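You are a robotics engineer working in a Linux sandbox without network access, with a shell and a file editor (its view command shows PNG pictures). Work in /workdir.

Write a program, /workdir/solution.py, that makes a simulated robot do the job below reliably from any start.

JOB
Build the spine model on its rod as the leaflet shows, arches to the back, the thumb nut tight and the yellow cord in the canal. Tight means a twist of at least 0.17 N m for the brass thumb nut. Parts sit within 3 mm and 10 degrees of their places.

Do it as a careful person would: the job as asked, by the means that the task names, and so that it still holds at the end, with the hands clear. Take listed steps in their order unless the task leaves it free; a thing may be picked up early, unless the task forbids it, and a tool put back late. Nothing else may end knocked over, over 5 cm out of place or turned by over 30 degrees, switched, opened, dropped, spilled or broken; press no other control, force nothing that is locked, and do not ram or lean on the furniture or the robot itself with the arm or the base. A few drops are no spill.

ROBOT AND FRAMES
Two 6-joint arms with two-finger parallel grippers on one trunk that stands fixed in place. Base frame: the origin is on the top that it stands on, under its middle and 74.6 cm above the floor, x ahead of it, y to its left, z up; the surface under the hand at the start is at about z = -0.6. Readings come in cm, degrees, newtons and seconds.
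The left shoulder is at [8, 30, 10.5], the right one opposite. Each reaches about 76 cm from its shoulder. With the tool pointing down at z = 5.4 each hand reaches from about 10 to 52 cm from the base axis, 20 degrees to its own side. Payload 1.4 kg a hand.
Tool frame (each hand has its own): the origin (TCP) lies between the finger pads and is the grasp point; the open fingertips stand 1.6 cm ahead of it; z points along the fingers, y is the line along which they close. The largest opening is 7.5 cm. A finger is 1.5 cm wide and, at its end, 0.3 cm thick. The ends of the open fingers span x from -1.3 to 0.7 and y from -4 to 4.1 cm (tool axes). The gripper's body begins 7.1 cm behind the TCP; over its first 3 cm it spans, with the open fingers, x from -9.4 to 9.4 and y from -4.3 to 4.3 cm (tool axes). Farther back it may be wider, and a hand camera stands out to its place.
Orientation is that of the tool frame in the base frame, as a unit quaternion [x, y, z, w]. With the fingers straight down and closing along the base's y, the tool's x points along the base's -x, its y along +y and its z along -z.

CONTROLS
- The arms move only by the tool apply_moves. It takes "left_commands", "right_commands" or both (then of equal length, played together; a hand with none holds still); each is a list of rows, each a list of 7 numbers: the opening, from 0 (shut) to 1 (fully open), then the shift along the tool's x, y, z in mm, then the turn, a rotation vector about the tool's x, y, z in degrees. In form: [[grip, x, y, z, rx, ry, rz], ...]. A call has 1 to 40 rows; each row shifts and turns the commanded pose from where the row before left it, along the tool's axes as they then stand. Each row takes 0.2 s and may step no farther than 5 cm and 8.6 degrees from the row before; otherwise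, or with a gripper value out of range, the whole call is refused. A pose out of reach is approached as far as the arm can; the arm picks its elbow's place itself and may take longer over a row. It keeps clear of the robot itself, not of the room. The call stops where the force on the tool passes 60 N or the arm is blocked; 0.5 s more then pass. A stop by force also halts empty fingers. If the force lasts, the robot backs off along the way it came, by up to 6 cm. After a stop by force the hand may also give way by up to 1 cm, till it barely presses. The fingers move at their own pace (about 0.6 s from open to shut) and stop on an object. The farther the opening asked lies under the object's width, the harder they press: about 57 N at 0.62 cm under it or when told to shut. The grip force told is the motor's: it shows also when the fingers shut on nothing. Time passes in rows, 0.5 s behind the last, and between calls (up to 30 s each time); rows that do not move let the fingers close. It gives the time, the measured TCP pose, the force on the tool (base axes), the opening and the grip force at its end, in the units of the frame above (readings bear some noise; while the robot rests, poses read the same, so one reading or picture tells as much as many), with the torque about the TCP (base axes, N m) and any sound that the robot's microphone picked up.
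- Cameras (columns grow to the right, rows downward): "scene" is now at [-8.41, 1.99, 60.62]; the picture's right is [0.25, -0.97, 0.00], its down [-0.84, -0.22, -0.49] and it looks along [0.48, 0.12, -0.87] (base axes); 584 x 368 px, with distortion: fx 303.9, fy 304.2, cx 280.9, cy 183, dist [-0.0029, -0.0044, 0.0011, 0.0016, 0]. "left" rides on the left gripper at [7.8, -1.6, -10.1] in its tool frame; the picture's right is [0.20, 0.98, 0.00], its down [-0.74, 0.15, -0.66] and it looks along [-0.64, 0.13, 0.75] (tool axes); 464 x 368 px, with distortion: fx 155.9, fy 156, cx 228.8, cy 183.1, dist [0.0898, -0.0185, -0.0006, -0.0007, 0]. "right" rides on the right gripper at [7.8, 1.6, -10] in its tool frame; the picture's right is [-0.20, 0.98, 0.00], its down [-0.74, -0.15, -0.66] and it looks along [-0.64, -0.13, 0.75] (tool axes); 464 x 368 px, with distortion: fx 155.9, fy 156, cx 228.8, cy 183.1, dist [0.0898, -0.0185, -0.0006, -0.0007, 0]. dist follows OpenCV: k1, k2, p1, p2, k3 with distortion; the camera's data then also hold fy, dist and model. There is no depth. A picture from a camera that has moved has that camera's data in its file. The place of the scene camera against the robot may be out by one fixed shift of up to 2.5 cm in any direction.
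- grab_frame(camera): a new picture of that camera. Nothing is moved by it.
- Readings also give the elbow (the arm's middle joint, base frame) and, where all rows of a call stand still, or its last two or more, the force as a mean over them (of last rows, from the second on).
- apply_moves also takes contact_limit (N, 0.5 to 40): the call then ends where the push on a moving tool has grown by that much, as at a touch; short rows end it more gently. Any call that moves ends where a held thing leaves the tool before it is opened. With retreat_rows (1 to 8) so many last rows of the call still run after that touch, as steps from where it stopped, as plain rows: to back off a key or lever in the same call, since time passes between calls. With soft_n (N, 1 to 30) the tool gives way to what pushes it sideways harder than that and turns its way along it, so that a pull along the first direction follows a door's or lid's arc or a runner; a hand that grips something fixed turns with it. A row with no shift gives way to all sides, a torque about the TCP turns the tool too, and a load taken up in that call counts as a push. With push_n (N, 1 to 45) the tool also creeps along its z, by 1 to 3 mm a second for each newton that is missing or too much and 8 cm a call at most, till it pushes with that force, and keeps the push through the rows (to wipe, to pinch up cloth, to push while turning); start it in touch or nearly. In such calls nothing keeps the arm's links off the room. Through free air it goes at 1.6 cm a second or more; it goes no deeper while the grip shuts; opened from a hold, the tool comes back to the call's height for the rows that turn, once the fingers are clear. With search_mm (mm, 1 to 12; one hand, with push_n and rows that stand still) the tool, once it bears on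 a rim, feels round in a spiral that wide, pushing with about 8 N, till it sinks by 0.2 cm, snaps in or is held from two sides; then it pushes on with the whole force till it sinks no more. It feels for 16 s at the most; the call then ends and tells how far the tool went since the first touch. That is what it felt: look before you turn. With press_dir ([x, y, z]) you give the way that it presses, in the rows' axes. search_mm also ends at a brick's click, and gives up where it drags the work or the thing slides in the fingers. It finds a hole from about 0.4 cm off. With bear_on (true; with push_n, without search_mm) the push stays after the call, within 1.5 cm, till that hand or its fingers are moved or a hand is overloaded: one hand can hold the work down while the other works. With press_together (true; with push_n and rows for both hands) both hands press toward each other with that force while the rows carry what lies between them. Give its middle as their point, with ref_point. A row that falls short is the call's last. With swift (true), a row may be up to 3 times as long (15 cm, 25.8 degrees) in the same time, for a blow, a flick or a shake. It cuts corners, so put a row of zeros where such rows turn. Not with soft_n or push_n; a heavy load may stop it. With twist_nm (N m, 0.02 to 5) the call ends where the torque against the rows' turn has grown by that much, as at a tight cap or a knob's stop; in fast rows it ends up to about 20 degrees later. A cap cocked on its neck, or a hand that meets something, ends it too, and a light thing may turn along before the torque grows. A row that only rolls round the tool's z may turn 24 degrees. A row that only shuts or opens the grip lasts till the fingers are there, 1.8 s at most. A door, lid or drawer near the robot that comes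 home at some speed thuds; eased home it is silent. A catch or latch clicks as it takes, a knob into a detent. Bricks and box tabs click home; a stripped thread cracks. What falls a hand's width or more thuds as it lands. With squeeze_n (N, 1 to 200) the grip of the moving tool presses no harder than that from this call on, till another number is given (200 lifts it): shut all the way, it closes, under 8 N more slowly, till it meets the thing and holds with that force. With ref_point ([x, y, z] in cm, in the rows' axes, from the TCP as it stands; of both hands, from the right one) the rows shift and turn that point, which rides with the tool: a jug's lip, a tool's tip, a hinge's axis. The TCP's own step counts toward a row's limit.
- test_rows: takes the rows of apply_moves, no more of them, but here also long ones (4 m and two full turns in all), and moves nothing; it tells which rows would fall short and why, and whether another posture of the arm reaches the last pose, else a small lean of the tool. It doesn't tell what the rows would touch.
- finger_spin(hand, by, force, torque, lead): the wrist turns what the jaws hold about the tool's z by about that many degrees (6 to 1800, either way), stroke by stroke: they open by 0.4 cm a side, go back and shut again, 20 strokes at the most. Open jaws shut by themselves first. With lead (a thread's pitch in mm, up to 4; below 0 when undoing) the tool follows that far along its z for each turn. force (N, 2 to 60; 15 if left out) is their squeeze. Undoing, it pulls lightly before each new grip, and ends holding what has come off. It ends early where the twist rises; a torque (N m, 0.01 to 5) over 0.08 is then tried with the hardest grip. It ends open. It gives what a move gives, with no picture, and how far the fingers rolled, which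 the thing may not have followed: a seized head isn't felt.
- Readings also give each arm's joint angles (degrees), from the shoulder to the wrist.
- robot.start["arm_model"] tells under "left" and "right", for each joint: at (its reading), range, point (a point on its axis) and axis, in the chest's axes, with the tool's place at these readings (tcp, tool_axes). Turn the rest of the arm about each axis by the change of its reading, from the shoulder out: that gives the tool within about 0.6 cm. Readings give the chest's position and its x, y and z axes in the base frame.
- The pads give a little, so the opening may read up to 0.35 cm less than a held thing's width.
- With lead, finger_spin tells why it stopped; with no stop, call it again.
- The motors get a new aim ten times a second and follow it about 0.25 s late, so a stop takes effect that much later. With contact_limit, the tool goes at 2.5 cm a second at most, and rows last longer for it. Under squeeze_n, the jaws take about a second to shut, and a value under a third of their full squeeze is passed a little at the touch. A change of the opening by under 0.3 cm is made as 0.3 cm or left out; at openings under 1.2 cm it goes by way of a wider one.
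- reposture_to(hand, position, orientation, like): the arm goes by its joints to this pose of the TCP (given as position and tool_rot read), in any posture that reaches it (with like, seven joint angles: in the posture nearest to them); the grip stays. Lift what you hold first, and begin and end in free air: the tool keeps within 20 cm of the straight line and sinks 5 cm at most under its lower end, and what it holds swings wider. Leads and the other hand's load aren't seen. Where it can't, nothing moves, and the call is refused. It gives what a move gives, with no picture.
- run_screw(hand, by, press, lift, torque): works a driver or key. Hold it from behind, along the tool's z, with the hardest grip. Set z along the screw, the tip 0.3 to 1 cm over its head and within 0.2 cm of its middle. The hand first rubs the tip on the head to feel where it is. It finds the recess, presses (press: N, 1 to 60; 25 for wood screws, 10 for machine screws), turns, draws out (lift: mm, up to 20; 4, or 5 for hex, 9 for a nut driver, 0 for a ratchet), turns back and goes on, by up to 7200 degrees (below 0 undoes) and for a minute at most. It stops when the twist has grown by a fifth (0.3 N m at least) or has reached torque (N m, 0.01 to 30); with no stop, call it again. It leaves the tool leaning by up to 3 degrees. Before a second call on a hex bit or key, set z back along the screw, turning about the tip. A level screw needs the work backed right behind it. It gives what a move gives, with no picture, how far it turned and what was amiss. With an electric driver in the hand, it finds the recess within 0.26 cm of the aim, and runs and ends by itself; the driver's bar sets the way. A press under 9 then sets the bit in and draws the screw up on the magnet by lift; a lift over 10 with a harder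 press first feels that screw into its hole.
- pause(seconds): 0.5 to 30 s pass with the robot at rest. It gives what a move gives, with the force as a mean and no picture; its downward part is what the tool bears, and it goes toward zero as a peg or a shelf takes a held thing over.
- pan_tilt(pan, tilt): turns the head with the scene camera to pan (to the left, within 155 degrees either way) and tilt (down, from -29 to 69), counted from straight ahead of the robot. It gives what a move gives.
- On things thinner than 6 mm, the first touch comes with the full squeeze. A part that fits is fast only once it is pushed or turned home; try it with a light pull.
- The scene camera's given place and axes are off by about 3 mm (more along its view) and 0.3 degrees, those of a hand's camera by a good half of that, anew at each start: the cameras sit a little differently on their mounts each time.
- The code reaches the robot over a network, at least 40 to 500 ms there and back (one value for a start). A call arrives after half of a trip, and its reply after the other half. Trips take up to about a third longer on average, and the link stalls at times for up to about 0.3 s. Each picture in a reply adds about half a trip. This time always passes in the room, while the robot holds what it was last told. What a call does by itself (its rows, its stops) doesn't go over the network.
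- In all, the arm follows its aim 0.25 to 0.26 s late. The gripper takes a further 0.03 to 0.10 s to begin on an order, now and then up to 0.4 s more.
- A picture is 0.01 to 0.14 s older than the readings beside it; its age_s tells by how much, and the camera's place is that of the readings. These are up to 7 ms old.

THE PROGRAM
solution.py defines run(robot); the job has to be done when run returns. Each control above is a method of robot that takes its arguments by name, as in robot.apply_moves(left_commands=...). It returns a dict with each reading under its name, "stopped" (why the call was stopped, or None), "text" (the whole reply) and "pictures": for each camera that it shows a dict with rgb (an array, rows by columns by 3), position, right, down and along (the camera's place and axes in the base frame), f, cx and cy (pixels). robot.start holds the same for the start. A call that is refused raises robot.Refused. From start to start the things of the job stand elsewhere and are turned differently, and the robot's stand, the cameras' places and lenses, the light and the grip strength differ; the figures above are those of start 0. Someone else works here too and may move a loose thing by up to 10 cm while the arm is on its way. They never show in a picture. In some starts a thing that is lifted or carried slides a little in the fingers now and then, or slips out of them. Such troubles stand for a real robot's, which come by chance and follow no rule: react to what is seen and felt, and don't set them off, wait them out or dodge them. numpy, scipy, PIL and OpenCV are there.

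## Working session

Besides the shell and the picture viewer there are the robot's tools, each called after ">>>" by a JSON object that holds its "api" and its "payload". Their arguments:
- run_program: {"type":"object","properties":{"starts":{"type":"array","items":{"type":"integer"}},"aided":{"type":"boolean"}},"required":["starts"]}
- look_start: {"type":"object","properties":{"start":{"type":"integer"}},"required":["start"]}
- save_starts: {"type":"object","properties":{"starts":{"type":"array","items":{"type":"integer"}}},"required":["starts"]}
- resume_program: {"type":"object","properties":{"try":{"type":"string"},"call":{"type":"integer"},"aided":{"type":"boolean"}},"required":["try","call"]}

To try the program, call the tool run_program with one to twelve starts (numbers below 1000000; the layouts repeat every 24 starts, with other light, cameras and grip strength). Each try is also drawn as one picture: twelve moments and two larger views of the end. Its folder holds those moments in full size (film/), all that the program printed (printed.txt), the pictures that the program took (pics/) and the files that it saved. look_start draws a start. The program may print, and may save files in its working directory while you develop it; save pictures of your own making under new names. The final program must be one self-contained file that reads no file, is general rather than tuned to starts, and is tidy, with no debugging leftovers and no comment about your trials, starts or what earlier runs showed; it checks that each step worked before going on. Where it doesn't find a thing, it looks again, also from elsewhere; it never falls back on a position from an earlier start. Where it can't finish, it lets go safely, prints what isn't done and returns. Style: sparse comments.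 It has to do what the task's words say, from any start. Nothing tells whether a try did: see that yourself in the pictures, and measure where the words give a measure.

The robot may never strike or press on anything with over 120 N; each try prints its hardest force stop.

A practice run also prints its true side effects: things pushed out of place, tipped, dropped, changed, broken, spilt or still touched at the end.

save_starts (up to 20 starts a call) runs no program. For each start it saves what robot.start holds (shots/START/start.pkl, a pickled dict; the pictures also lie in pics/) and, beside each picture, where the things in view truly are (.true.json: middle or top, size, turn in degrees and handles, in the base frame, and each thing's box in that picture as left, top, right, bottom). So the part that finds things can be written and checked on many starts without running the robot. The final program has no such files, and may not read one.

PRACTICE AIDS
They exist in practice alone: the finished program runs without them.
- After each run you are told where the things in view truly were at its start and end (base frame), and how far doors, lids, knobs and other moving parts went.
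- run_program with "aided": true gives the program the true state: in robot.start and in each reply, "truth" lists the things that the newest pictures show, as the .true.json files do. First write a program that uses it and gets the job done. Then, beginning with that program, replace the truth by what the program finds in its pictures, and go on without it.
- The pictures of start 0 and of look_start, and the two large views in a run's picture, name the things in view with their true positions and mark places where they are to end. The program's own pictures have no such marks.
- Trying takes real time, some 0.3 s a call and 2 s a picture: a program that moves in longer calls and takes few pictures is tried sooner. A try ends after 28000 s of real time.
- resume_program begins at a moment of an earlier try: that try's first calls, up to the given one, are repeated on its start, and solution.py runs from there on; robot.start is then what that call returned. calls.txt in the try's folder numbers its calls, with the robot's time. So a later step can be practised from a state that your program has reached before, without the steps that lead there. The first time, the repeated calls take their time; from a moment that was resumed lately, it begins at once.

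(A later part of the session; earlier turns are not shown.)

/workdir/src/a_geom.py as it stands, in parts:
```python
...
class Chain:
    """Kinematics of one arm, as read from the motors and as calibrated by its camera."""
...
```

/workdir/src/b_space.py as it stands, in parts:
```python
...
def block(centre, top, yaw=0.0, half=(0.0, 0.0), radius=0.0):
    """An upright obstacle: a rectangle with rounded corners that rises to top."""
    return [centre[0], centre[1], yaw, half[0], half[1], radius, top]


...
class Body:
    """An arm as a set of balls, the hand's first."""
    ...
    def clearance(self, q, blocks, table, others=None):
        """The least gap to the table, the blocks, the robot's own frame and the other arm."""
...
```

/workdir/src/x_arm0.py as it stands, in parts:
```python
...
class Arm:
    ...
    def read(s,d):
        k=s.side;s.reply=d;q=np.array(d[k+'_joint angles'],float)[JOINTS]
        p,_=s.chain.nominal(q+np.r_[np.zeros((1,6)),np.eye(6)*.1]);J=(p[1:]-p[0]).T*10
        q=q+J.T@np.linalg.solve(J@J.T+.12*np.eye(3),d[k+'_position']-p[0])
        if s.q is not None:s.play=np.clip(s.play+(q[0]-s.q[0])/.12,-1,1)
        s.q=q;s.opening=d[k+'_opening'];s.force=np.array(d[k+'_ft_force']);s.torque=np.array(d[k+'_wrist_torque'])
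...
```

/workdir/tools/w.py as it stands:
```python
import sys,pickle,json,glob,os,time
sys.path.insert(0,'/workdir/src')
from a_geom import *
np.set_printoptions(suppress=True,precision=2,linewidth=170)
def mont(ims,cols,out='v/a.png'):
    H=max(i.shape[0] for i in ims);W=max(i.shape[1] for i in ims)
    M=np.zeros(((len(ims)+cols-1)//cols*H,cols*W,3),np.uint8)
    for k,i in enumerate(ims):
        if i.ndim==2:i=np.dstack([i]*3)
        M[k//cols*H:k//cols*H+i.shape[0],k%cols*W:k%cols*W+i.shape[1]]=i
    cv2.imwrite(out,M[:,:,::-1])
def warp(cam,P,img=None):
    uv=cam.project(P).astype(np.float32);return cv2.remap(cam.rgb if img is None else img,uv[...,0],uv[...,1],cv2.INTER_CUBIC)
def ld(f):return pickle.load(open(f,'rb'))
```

```bash
cd /workdir; grep -E 'skip|!!|time|Error' runs/008_start11/printed.txt | cut -c1-200; python3 - <<'E'
import sys,re;sys.path.insert(0,'tools')
from w import *
exec(open('src/b_space.py').read())
T=ld('runs/008_start11/T.pkl');st=ld('runs/008_start11/start.pkl')
ok=[];bad=[]
for s,qs,t in T:
    B=Body(Chain(st,s),7.5);c=B.clearance(qs,[block((200,0),0)],-20);l=t.split('\n')[0];m=re.search(r'rows? (\d+)',l)
    if m and 'fall short' in l:
        k=int(m[1]);bad.append(c[k])
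        if c[k]>-1:print(c[k].round(1),qs[k].round(),l[25:120])
    else: ok.append(c.min())
print(np.sort(ok).round(1)[::5],np.sort(bad).round(1))
D=ld('runs/008_start11/D.pkl');print([(i,d['name'][:5]) for i,d in enumerate(D)])
up=lambda i,k=2:cv2.resize(np.ascontiguousarray(i[::-1,::-1]),None,fx=k,fy=k,interpolation=cv2.INTER_CUBIC)
mont([up(d['pic']['rgb'][:260,110:350]) for d in D if d['name']=='stand'],4)
mont([up(d['pic']['rgb'][40:280,90:370]) for d in D if d['name'] in('gripper','jaws') and d['side']=='left'][:9],3,'v/b.png')
E
```

```text
test time 20.865808248519897
skip black collar [ 35.  -39.7   4. ]
skip black collar [ 34.05 -39.38   4.  ]
skip black collar [ 35.9  -39.25   4.  ]
-0.6 [ 80.  10. 123.  25. 131.  55.] t: row 37, 38, 39, 40 (row 37: the arm would meet the robot's body; short by 0.8 cm and 1.0 deg
0.5 [ 74. -19. 140.  64.  85.  14.] t: row 31, 32, 33, 34, 35, 36, 37, 38, 39, 40 (row 31: the arm would meet the robot's body; sho
0.0 [-67. -25. 135.  65.  89. -21.] t: row 37, 38, 39, 40 (row 37: the arm would meet the robot's body; short by 0.5 cm and 1.0 deg
-0.2 [-57. -51. 146.  62. 104.  30.] t: row 30, 31, 32, 33, 34, 35, 36, 37, 38, 39, 40 (row 30: the arm would meet the robot's body;
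0.2 [ 83. -19. 138.  53.  90.   2.] t: row 33, 34, 35, 36, 37, 38, 39, 40 (row 33: the arm would meet the robot's body; short by 0.
-0.3 [-67. -26. 134.  64.  89.  -9.] t: row 27, 28, 29, 30, 31, 32, 33, 34, 35, 36, 37, 38, 39, 40 (row 27: the arm would meet the r
0.6 [ 30. -52. 152.  61. 111.  44.] t: row 34, 35, 36, 37, 38, 39, 40 (row 34: the arm would meet the robot's body; short by 0.3 cm
-0.5 [-73. -24. 138.  55.  87. -18.] t: row 30, 31, 32, 33, 34, 35, 36, 37, 38, 39, 40 (row 30: the arm would meet the robot's body;
0.8 [-106.  -49.  153.   59.  104.   38.] t: row 36, 37, 38, 39, 40 (row 36: the arm would meet the robot's body; short by 0.5 cm and 2.0
0.1 [102. -37. 132.  80.  86. -56.] t: row 37, 38, 39, 40 (row 37: the arm would meet the robot's body; short by 0.7 cm and 5.0 deg
0.3 [-97. -30. 146.  58.  91.  22.] t: row 35, 36, 37, 38, 39, 40 (row 35: the arm would meet the robot's body; short by 0.6 cm and
0.8 [-52. -22. 144.  61.  96. -40.] t: row 34, 35, 36, 37, 38, 39, 40 (row 34: the arm would meet the robot's body; short by 0.5 cm
1.3 [ 46. -35. 143.  65.  95.  60.] t: row 31, 32, 33, 34, 35, 36, 37, 38, 39, 40 (row 31: the arm would meet the robot's body; sho
0.6 [101. -40. 144.  71. 123.  75.] t: row 35, 36, 37, 38, 39, 40 (row 35: the arm would meet the robot's body; short by 0.5 cm and
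0.7 [ 58. -17. 142.  56.  82.  50.] t: row 35, 36, 37, 38, 39, 40 (row 35: the arm would meet the robot's body; short by 0.6 cm and
0.8 [ 52. -26. 145.  59.  88.  58.] t: row 35, 36, 37, 38, 39, 40 (row 35: the arm would meet the robot's body; short by 0.7 cm and
1.6 [-14. -33. 148.  59.  84. -49.] t: row 36, 37, 38, 39, 40 (row 36: the arm would meet the robot's body; short by 0.6 cm and 1.0
1.3 [-12. -29. 149.  64.  54. -90.] t: row 35, 36, 37, 38, 39, 40 (row 35: the arm would meet the robot's body; short by 0.6 cm and
0.7 [-90. -24. 143.  46.  83. -25.] t: row 35, 36, 37, 38, 39, 40 (row 35: the arm would meet the robot's body; short by 0.6 cm and
-0.2 [-30. -46. 137.  59.  93.   3.] t: row 22, 23, 24, 25, 26, 27, 28, 29, 30, 31, 32, 33, 34, 35, 36, 37, 38, 39, 40 (row 22: the 
1.2 [ 74. -30. 145.  57.  97.  49.] t: row 34, 35, 36, 37, 38, 39, 40 (row 34: the arm would meet the robot's body; short by 0.5 cm
1.1 [-39. -32. 145.  66.  86.  27.] t: row 32, 33, 34, 35, 36, 37, 38, 39, 40 (row 32: the arm would meet the robot's body; short b
1.0 [-10. -39. 143.  69.  64. -65.] t: row 28, 29, 30, 31, 32, 33, 34, 35, 36, 37, 38, 39, 40 (row 28: the arm would meet the robot
1.8 [-58. -24. 142.  61.  97. -48.] t: row 31, 32, 33, 34, 35, 36, 37, 38, 39, 40 (row 31: the arm would meet the robot's body; sho
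-0.4 [-50. -20. 146.  58.  96. -43.] t: row 37, 38, 39, 40 (row 37: the arm would meet the robot's body; short by 0.8 cm and 1.0 deg
-1.0 [81. 38. 84. 75. 85. 14.] t: row 39, 40 (row 39: the arm would meet the robot's body; short by 0.8 cm and 1.0 degrees; no
1.2 [ 32. -28. 148.  59.  92. -59.] t: row 37, 38, 39, 40 (row 37: the arm would meet the robot's body; short by 0.6 cm and 3.0 deg
-0.2 [-42. -42. 135.  81.  66. -73.] t: row 37, 38, 39 (row 37: the arm would meet the robot's body; short by 0.3 cm and 1.0 degrees
1.5 [-106.  -25.  142.   63.   74.  -90.] t: row 34, 35, 36, 37, 38, 39, 40 (row 34: the arm would meet the robot's body; short by 0.6 cm
0.4 [-49. -11. 144.  59.  85.  23.] t: row 40 (row 40: the arm would meet the robot's body; short by 0.5 cm and 2.0 degrees; no cle
1.0 [ 85. -35. 130.  82.  88.  33.] t: row 31, 32, 33, 34, 35, 36, 37, 38, 39, 40 (row 31: the arm would meet the robot's body; sho
-0.2 [  5. -26. 141.  56.  86. -28.] t: row 32, 33, 34, 35, 36, 37, 38, 39, 40 (row 32: the arm would meet the robot's body; short b
-0.9 [ 78.  10. 133.  65.  82.  16.] t: row 40 (row 40: the arm would meet the robot's body; short by 0.8 cm and 2.0 degrees; no cle
-0.7 [-66. -21. 146.  54.  90. -48.] t: row 39, 40 (row 39: the arm would meet the robot's body; short by 0.6 cm and 1.0 degrees; no
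0.8 [-105.  -44.  149.   65.   56.  -65.] t: row 31, 32, 33, 34, 35, 36, 37, 38, 39, 40 (row 31: the arm would meet the robot's body; sho
0.0 [-13. -18. 134.  63.  91. -14.] t: row 28, 29, 30, 31, 32, 33, 34, 35, 36, 37, 38, 39, 40 (row 28: the arm would meet the robot
0.6 [ 27. -36. 141.  71. 111.  73.] t: row 32, 33, 34, 35, 36, 37, 38, 39, 40 (row 32: the arm would meet the robot's body; short b
2.6 [-62. -38. 143.  64. 110.  53.] t: row 29, 30, 31, 32, 33, 34, 35, 36, 37, 38, 39, 40 (row 29: the arm would meet the robot's b
1.3 [-65. -33. 139.  71.  88.  32.] t: row 33, 34, 35, 36, 37, 38, 39, 40 (row 33: the arm would meet the robot's body; short by 0.
0.5 [ 53.  -8. 135.  59.  90.  -1.] t: row 35, 36, 37, 38, 39, 40 (row 35: the arm would meet the robot's body; short by 0.5 cm and
-0.6 [101. -38. 141.  70.  89.  12.] t: row 27, 28, 29, 30, 31, 32, 33, 34, 35, 36, 37, 38, 39, 40 (row 27: the arm would meet the r
0.6 [ 73. -29. 143.  49.  81. -30.] t: row 33, 34, 35, 36, 37, 38, 40 (row 33: the arm would meet the robot's body; short by 0.4 cm
1.3 [ 89. -25. 134.  78.  96. -27.] t: row 35, 36, 37, 38, 39, 40 (row 35: the arm would meet the robot's body; short by 0.4 cm and
0.3 [ 61. -35. 138.  74.  80. -73.] rt: row 30, 31, 32, 33, 34, 35, 36, 37, 38, 39, 40 (row 30: the arm would meet the robot's body
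0.7 [-87. -29. 147.  43.  95.  13.] rt: row 35, 36, 37, 38, 39, 40 (row 35: the arm would meet the robot's body; short by 0.6 cm an
-0.6 [ 38.  -2. 144.  63.  82.  15.] rt: row 39, 40 (row 39: the arm would meet the robot's body; short by 0.6 cm and 1.0 degrees; n
0.2 [-21. -15. 141.  69. 103. -26.] rt: row 31, 32, 33, 34, 35, 36, 37, 38, 39, 40 (row 31: the arm would meet the robot's body; sh
-0.3 [-60. -27. 135.  64.  88. -16.] rt: row 24, 25, 26, 27, 28, 29, 30, 31, 32, 33, 34, 35, 36, 37, 38, 39, 40 (row 24: the arm wou
0.1 [112. -18. 134.  79.  99. -19.] rt: row 32, 33, 34, 35, 36, 37, 38, 39, 40 (row 32: the arm would meet the robot's body; short 
1.6 [ 70. -19. 147.  58. 103. -52.] rt: row 36, 37, 38, 39, 40 (row 36: the arm would meet the robot's body; short by 0.4 cm and 4.
-0.1 [ 81.  13. 117.  59. 125. 103.] rt: row 39, 40 (row 39: the arm would meet the robot's body; short by 0.8 cm and 2.0 degrees; n
1.4 [ 59. -39. 148.  62. 111.  58.] rt: row 33, 34, 35, 36, 37, 38, 39, 40 (row 33: the arm would meet the robot's body; short by 0
-0.6 [-20. -62. 137.  84.  73. -37.] rt: row 40 (row 40: the arm would meet the robot's body; short by 0.4 cm and 1.0 degrees; no cl
-0.2 [ 42. -37. 136.  64.  73. -31.] rt: row 22, 23, 24, 25, 26, 27, 28, 29, 30, 31, 32, 33, 34, 35, 36, 37, 38, 39, 40 (row 22: the
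-0.2 [ 16. -29. 140.  51.  81. -22.] rt: row 28, 29, 30, 31, 32, 33, 34, 35, 36, 37, 38, 39, 40 (row 28: the arm would meet the robo
-0.0 [-42. -14. 135.  58.  91. -11.] rt: row 31, 32, 33, 34, 35, 36, 37, 38, 39, 40 (row 31: the arm would meet the robot's body; sh
0.0 [101. -21. 146.  48. 102.  59.] rt: row 40 (row 40: the arm would meet the robot's body; short by 0.8 cm and 1.0 degrees; no cl
-0.1 [ 94. -19. 134.  67.  98. -28.] rt: row 25, 26, 27, 28, 29, 30, 31, 32, 33, 34, 35, 36, 37, 38, 39, 40 (row 25: the arm would m
-0.7 [106. -17. 140.  58.  95. -47.] rt: row 33, 34, 35, 36, 37, 38, 39, 40 (row 33: the arm would meet the robot's body; short by 0
-0.2 [ 41. -36. 147.  66.  91.  24.] rt: row 36, 37, 38, 39, 40 (row 36: the arm would meet the robot's body; short by 0.6 cm and 1.
0.5 [-51. -29. 149.  58.  87. -61.] rt: row 38, 39, 40 (row 38: the arm would meet the robot's body; short by 0.6 cm and 0.0 degree
-0.5 [-57. -25. 135.  67.  92. -19.] rt: row 24, 25, 26, 27, 28, 29, 30, 31, 32, 33, 34, 35, 36, 37, 38, 39, 40 (row 24: the arm wou
0.7 [-81. -35. 139.  71.  82. -64.] rt: row 31, 32, 33, 34, 35, 36, 37, 38, 39, 40 (row 31: the arm would meet the robot's body; sh
0.1 [ 95. -19. 144.  52.  97.  63.] rt: row 40 (row 40: the arm would meet the robot's body; short by 0.7 cm and 1.0 degrees; no cl
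-0.8 [ 49. -35. 138.  52.  79. -14.] rt: row 22, 23, 24, 25, 26, 27, 28, 29, 30, 31, 32, 33, 34, 35, 36, 37, 38, 39, 40 (row 22: the
-0.6 [ 74. -12. 143.  55.  86.  30.] rt: row 40 (row 40: the arm would meet the robot's body; short by 0.6 cm and 1.0 degrees; no cl
-0.3 [ 95. -20. 135.  65.  90.   2.] rt: row 25, 26, 27, 28, 29, 30, 31, 32, 33, 34, 35, 36, 37, 38, 39, 40 (row 25: the arm would m
-0.7 [-41. -36. 140.  58.  67. -35.] rt: row 24, 25, 26, 27, 28, 29, 30, 31, 32, 33, 34, 35, 36, 37, 38, 39, 40 (row 24: the arm wou
-0.9 [-32.  -7. 134.  71.  95. -15.] rt: row 39, 40 (row 39: the arm would meet the robot's body; short by 0.3 cm and 1.0 degrees; n
-0.0 [-69.  -8. 133.  64.  91.  -3.] rt: row 29, 30, 31, 32, 33, 34, 35, 36, 37, 38, 39, 40 (row 29: the arm would meet the robot's 
0.4 [-11. -47. 148.  66. 101.  37.] rt: row 32, 33, 34, 35, 36, 37, 38, 39, 40 (row 32: the arm would meet the robot's body; short 
-0.5 [-28. -30. 140.  51.  92.   4.] rt: row 28, 29, 30, 31, 32, 33, 34, 35, 36, 37, 38, 39, 40 (row 28: the arm would meet the robo
-0.2 [-70. -22. 146.  55. 103.  89.] rt: row 40 (row 40: the arm would meet the robot's body; short by 0.5 cm and 3.0 degrees; no cl
-0.2 [ 64. -50. 142.  47. 102.  11.] rt: row 32, 33, 34, 35, 36, 37, 38, 39, 40 (row 32: the arm would meet the robot's body; short 
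3.3 [ 75. -29. 139.  64.  79. -60.] rt: row 28, 29, 30, 31, 32, 33, 34, 35, 36, 37, 38, 39, 40 (row 28: the arm would meet the robo
-0.6 [-43. -35. 139.  55.  70. -29.] rt: row 23, 24, 25, 26, 27, 28, 29, 30, 31, 32, 33, 34, 35, 36, 37, 38, 39, 40 (row 23: the arm
1.2 [ 26. -30. 145.  39.  91.   3.] rt: row 31, 32, 33, 34, 35, 36, 37, 38, 39, 40 (row 31: the arm would meet the robot's body; sh
-0.7 [100. -39. 133.  76.  88. -18.] rt: row 27, 28, 29, 30, 31, 32, 33, 34, 35, 36, 37, 38, 39, 40 (row 27: the arm would meet the 
1.1 [ 52. -21. 142.  60.  83.  48.] rt: row 32, 33, 34, 35, 36, 37, 38, 39, 40 (row 32: the arm would meet the robot's body; short 
0.5 [ 35. -34. 143.  45.  73. -23.] rt: row 26, 27, 28, 29, 30, 31, 32, 33, 34, 35, 36, 37, 38, 39, 40 (row 26: the arm would meet 
1.0 [ 72. -29. 144.  69. 120.  79.] rt: row 30, 31, 32, 33, 34, 35, 36, 37 (row 30: the arm would meet the robot's body; short by 0
-0.6 [ 82. -10. 134.  65.  91.  -2.] rt: row 27, 28, 29, 30, 31, 32, 33, 34, 35, 36, 37, 38, 39, 40 (row 27: the arm would meet the 
-0.5 [  7. -35. 140.  50.  76. -20.] rt: row 24, 25, 26, 27, 28, 29, 30, 31, 32, 33, 34, 35, 36, 37, 38, 39, 40 (row 24: the arm wou
-0.4 [-24. -48. 143.  48. 101.  11.] rt: row 32, 33, 34, 35, 36, 37, 38, 39, 40 (row 32: the arm would meet the robot's body; short 
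0.6 [ 51. -35. 141.  70. 106.  65.] rt: row 28, 29, 30, 31, 32, 33, 34, 35, 36, 37, 38, 39, 40 (row 28: the arm would meet the robo
-0.5 [ 82.  -9. 141.  58.  87.  17.] rt: row 39, 40 (row 39: the arm would meet the robot's body; short by 0.4 cm and 1.0 degrees; n
-0.8 [-70. -39. 142.  65.  93.  14.] rt: row 28, 29, 30, 31, 32, 33, 34, 35, 36, 37, 38, 39, 40 (row 28: the arm would meet the robo
0.8 [ 62. -39. 141.  68.  79. -47.] rt: row 29, 30, 31, 32, 33, 34, 35, 36, 37, 38, 39, 40 (row 29: the arm would meet the robot's 
0.7 [ 66. -12. 139.  50.  89. -16.] rt: row 38, 39, 40 (row 38: the arm would meet the robot's body; short by 0.4 cm and 2.0 degree
0.2 [-93. -33. 136.  78. 106.  83.] rt: row 32, 33, 34, 35, 36, 37, 38, 39, 40 (row 32: the arm would meet the robot's body; short 
[-3.7 -2.  -1.  -0.4  0.1] [-4.5 -3.6 -3.5 -3.5 -3.4 -3.4 -2.9 -2.4 -2.3 -2.2 -1.6 -1.6 -1.5 -1.5 -1.5 -1.4 -1.4 -1.4 -1.3 -1.2 -1.1 -1.1 -1.1 -1.1 -1.1 -1.  -1.  -0.9 -0.9 -0.8 -0.8 -0.7 -0.7
 -0.7 -0.7 -0.6 -0.6 -0.6 -0.6 -0.6 -0.6 -0.6 -0.5 -0.5 -0.5 -0.5 -0.5 -0.4 -0.4 -0.3 -0.3 -0.3 -0.2 -0.2 -0.2 -0.2 -0.2 -0.2 -0.2 -0.2 -0.2 -0.1 -0.1 -0.  -0.   0.
  0.   0.   0.1  0.1  0.1  0.2  0.2  0.2  0.3  0.3  0.4  0.4  0.5  0.5  0.5  0.5  0.6  0.6  0.6  0.6  0.6  0.7  0.7  0.7  0.7  0.7  0.8  0.8  0.8  0.8  0.8  1.   1.
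  1.   1.1  1.1  1.2  1.2  1.2  1.3  1.3  1.3  1.3  1.4  1.5  1.6  1.6  1.8  2.6  3.3]
[(0, 'spina'), (1, 'spina'), (2, 'spina'), (3, 'spina'), (4, 'black'), (5, 'brass'), (6, 'brass'), (7, 'brass'), (8, 'brass'), (9, 'spina'), (10, 'spina'), (11, 'spina'), (12, 'spina'), (13, 'stand'), (14, 'stand'), (15, 'stand'), (16, 'stand'), (17, 'stand'), (18, 'stand'), (19, 'stand'), (20, 'stand'), (21, 'stand'), (22, 'stand'), (23, 'stand'), (24, 'stand'), (25, 'gripp'), (26, 'gripp'), (27, 'gripp'), (28, 'jaws'), (29, 'jaws'), (30, 'jaws'), (31, 'jaws'), (32, 'jaws'), (33, 'jaws'), (34, 'jaws'), (35, 'jaws'), (36, 'jaws'), (37, 'jaws'), (38, 'jaws'), (39, 'jaws')]
```

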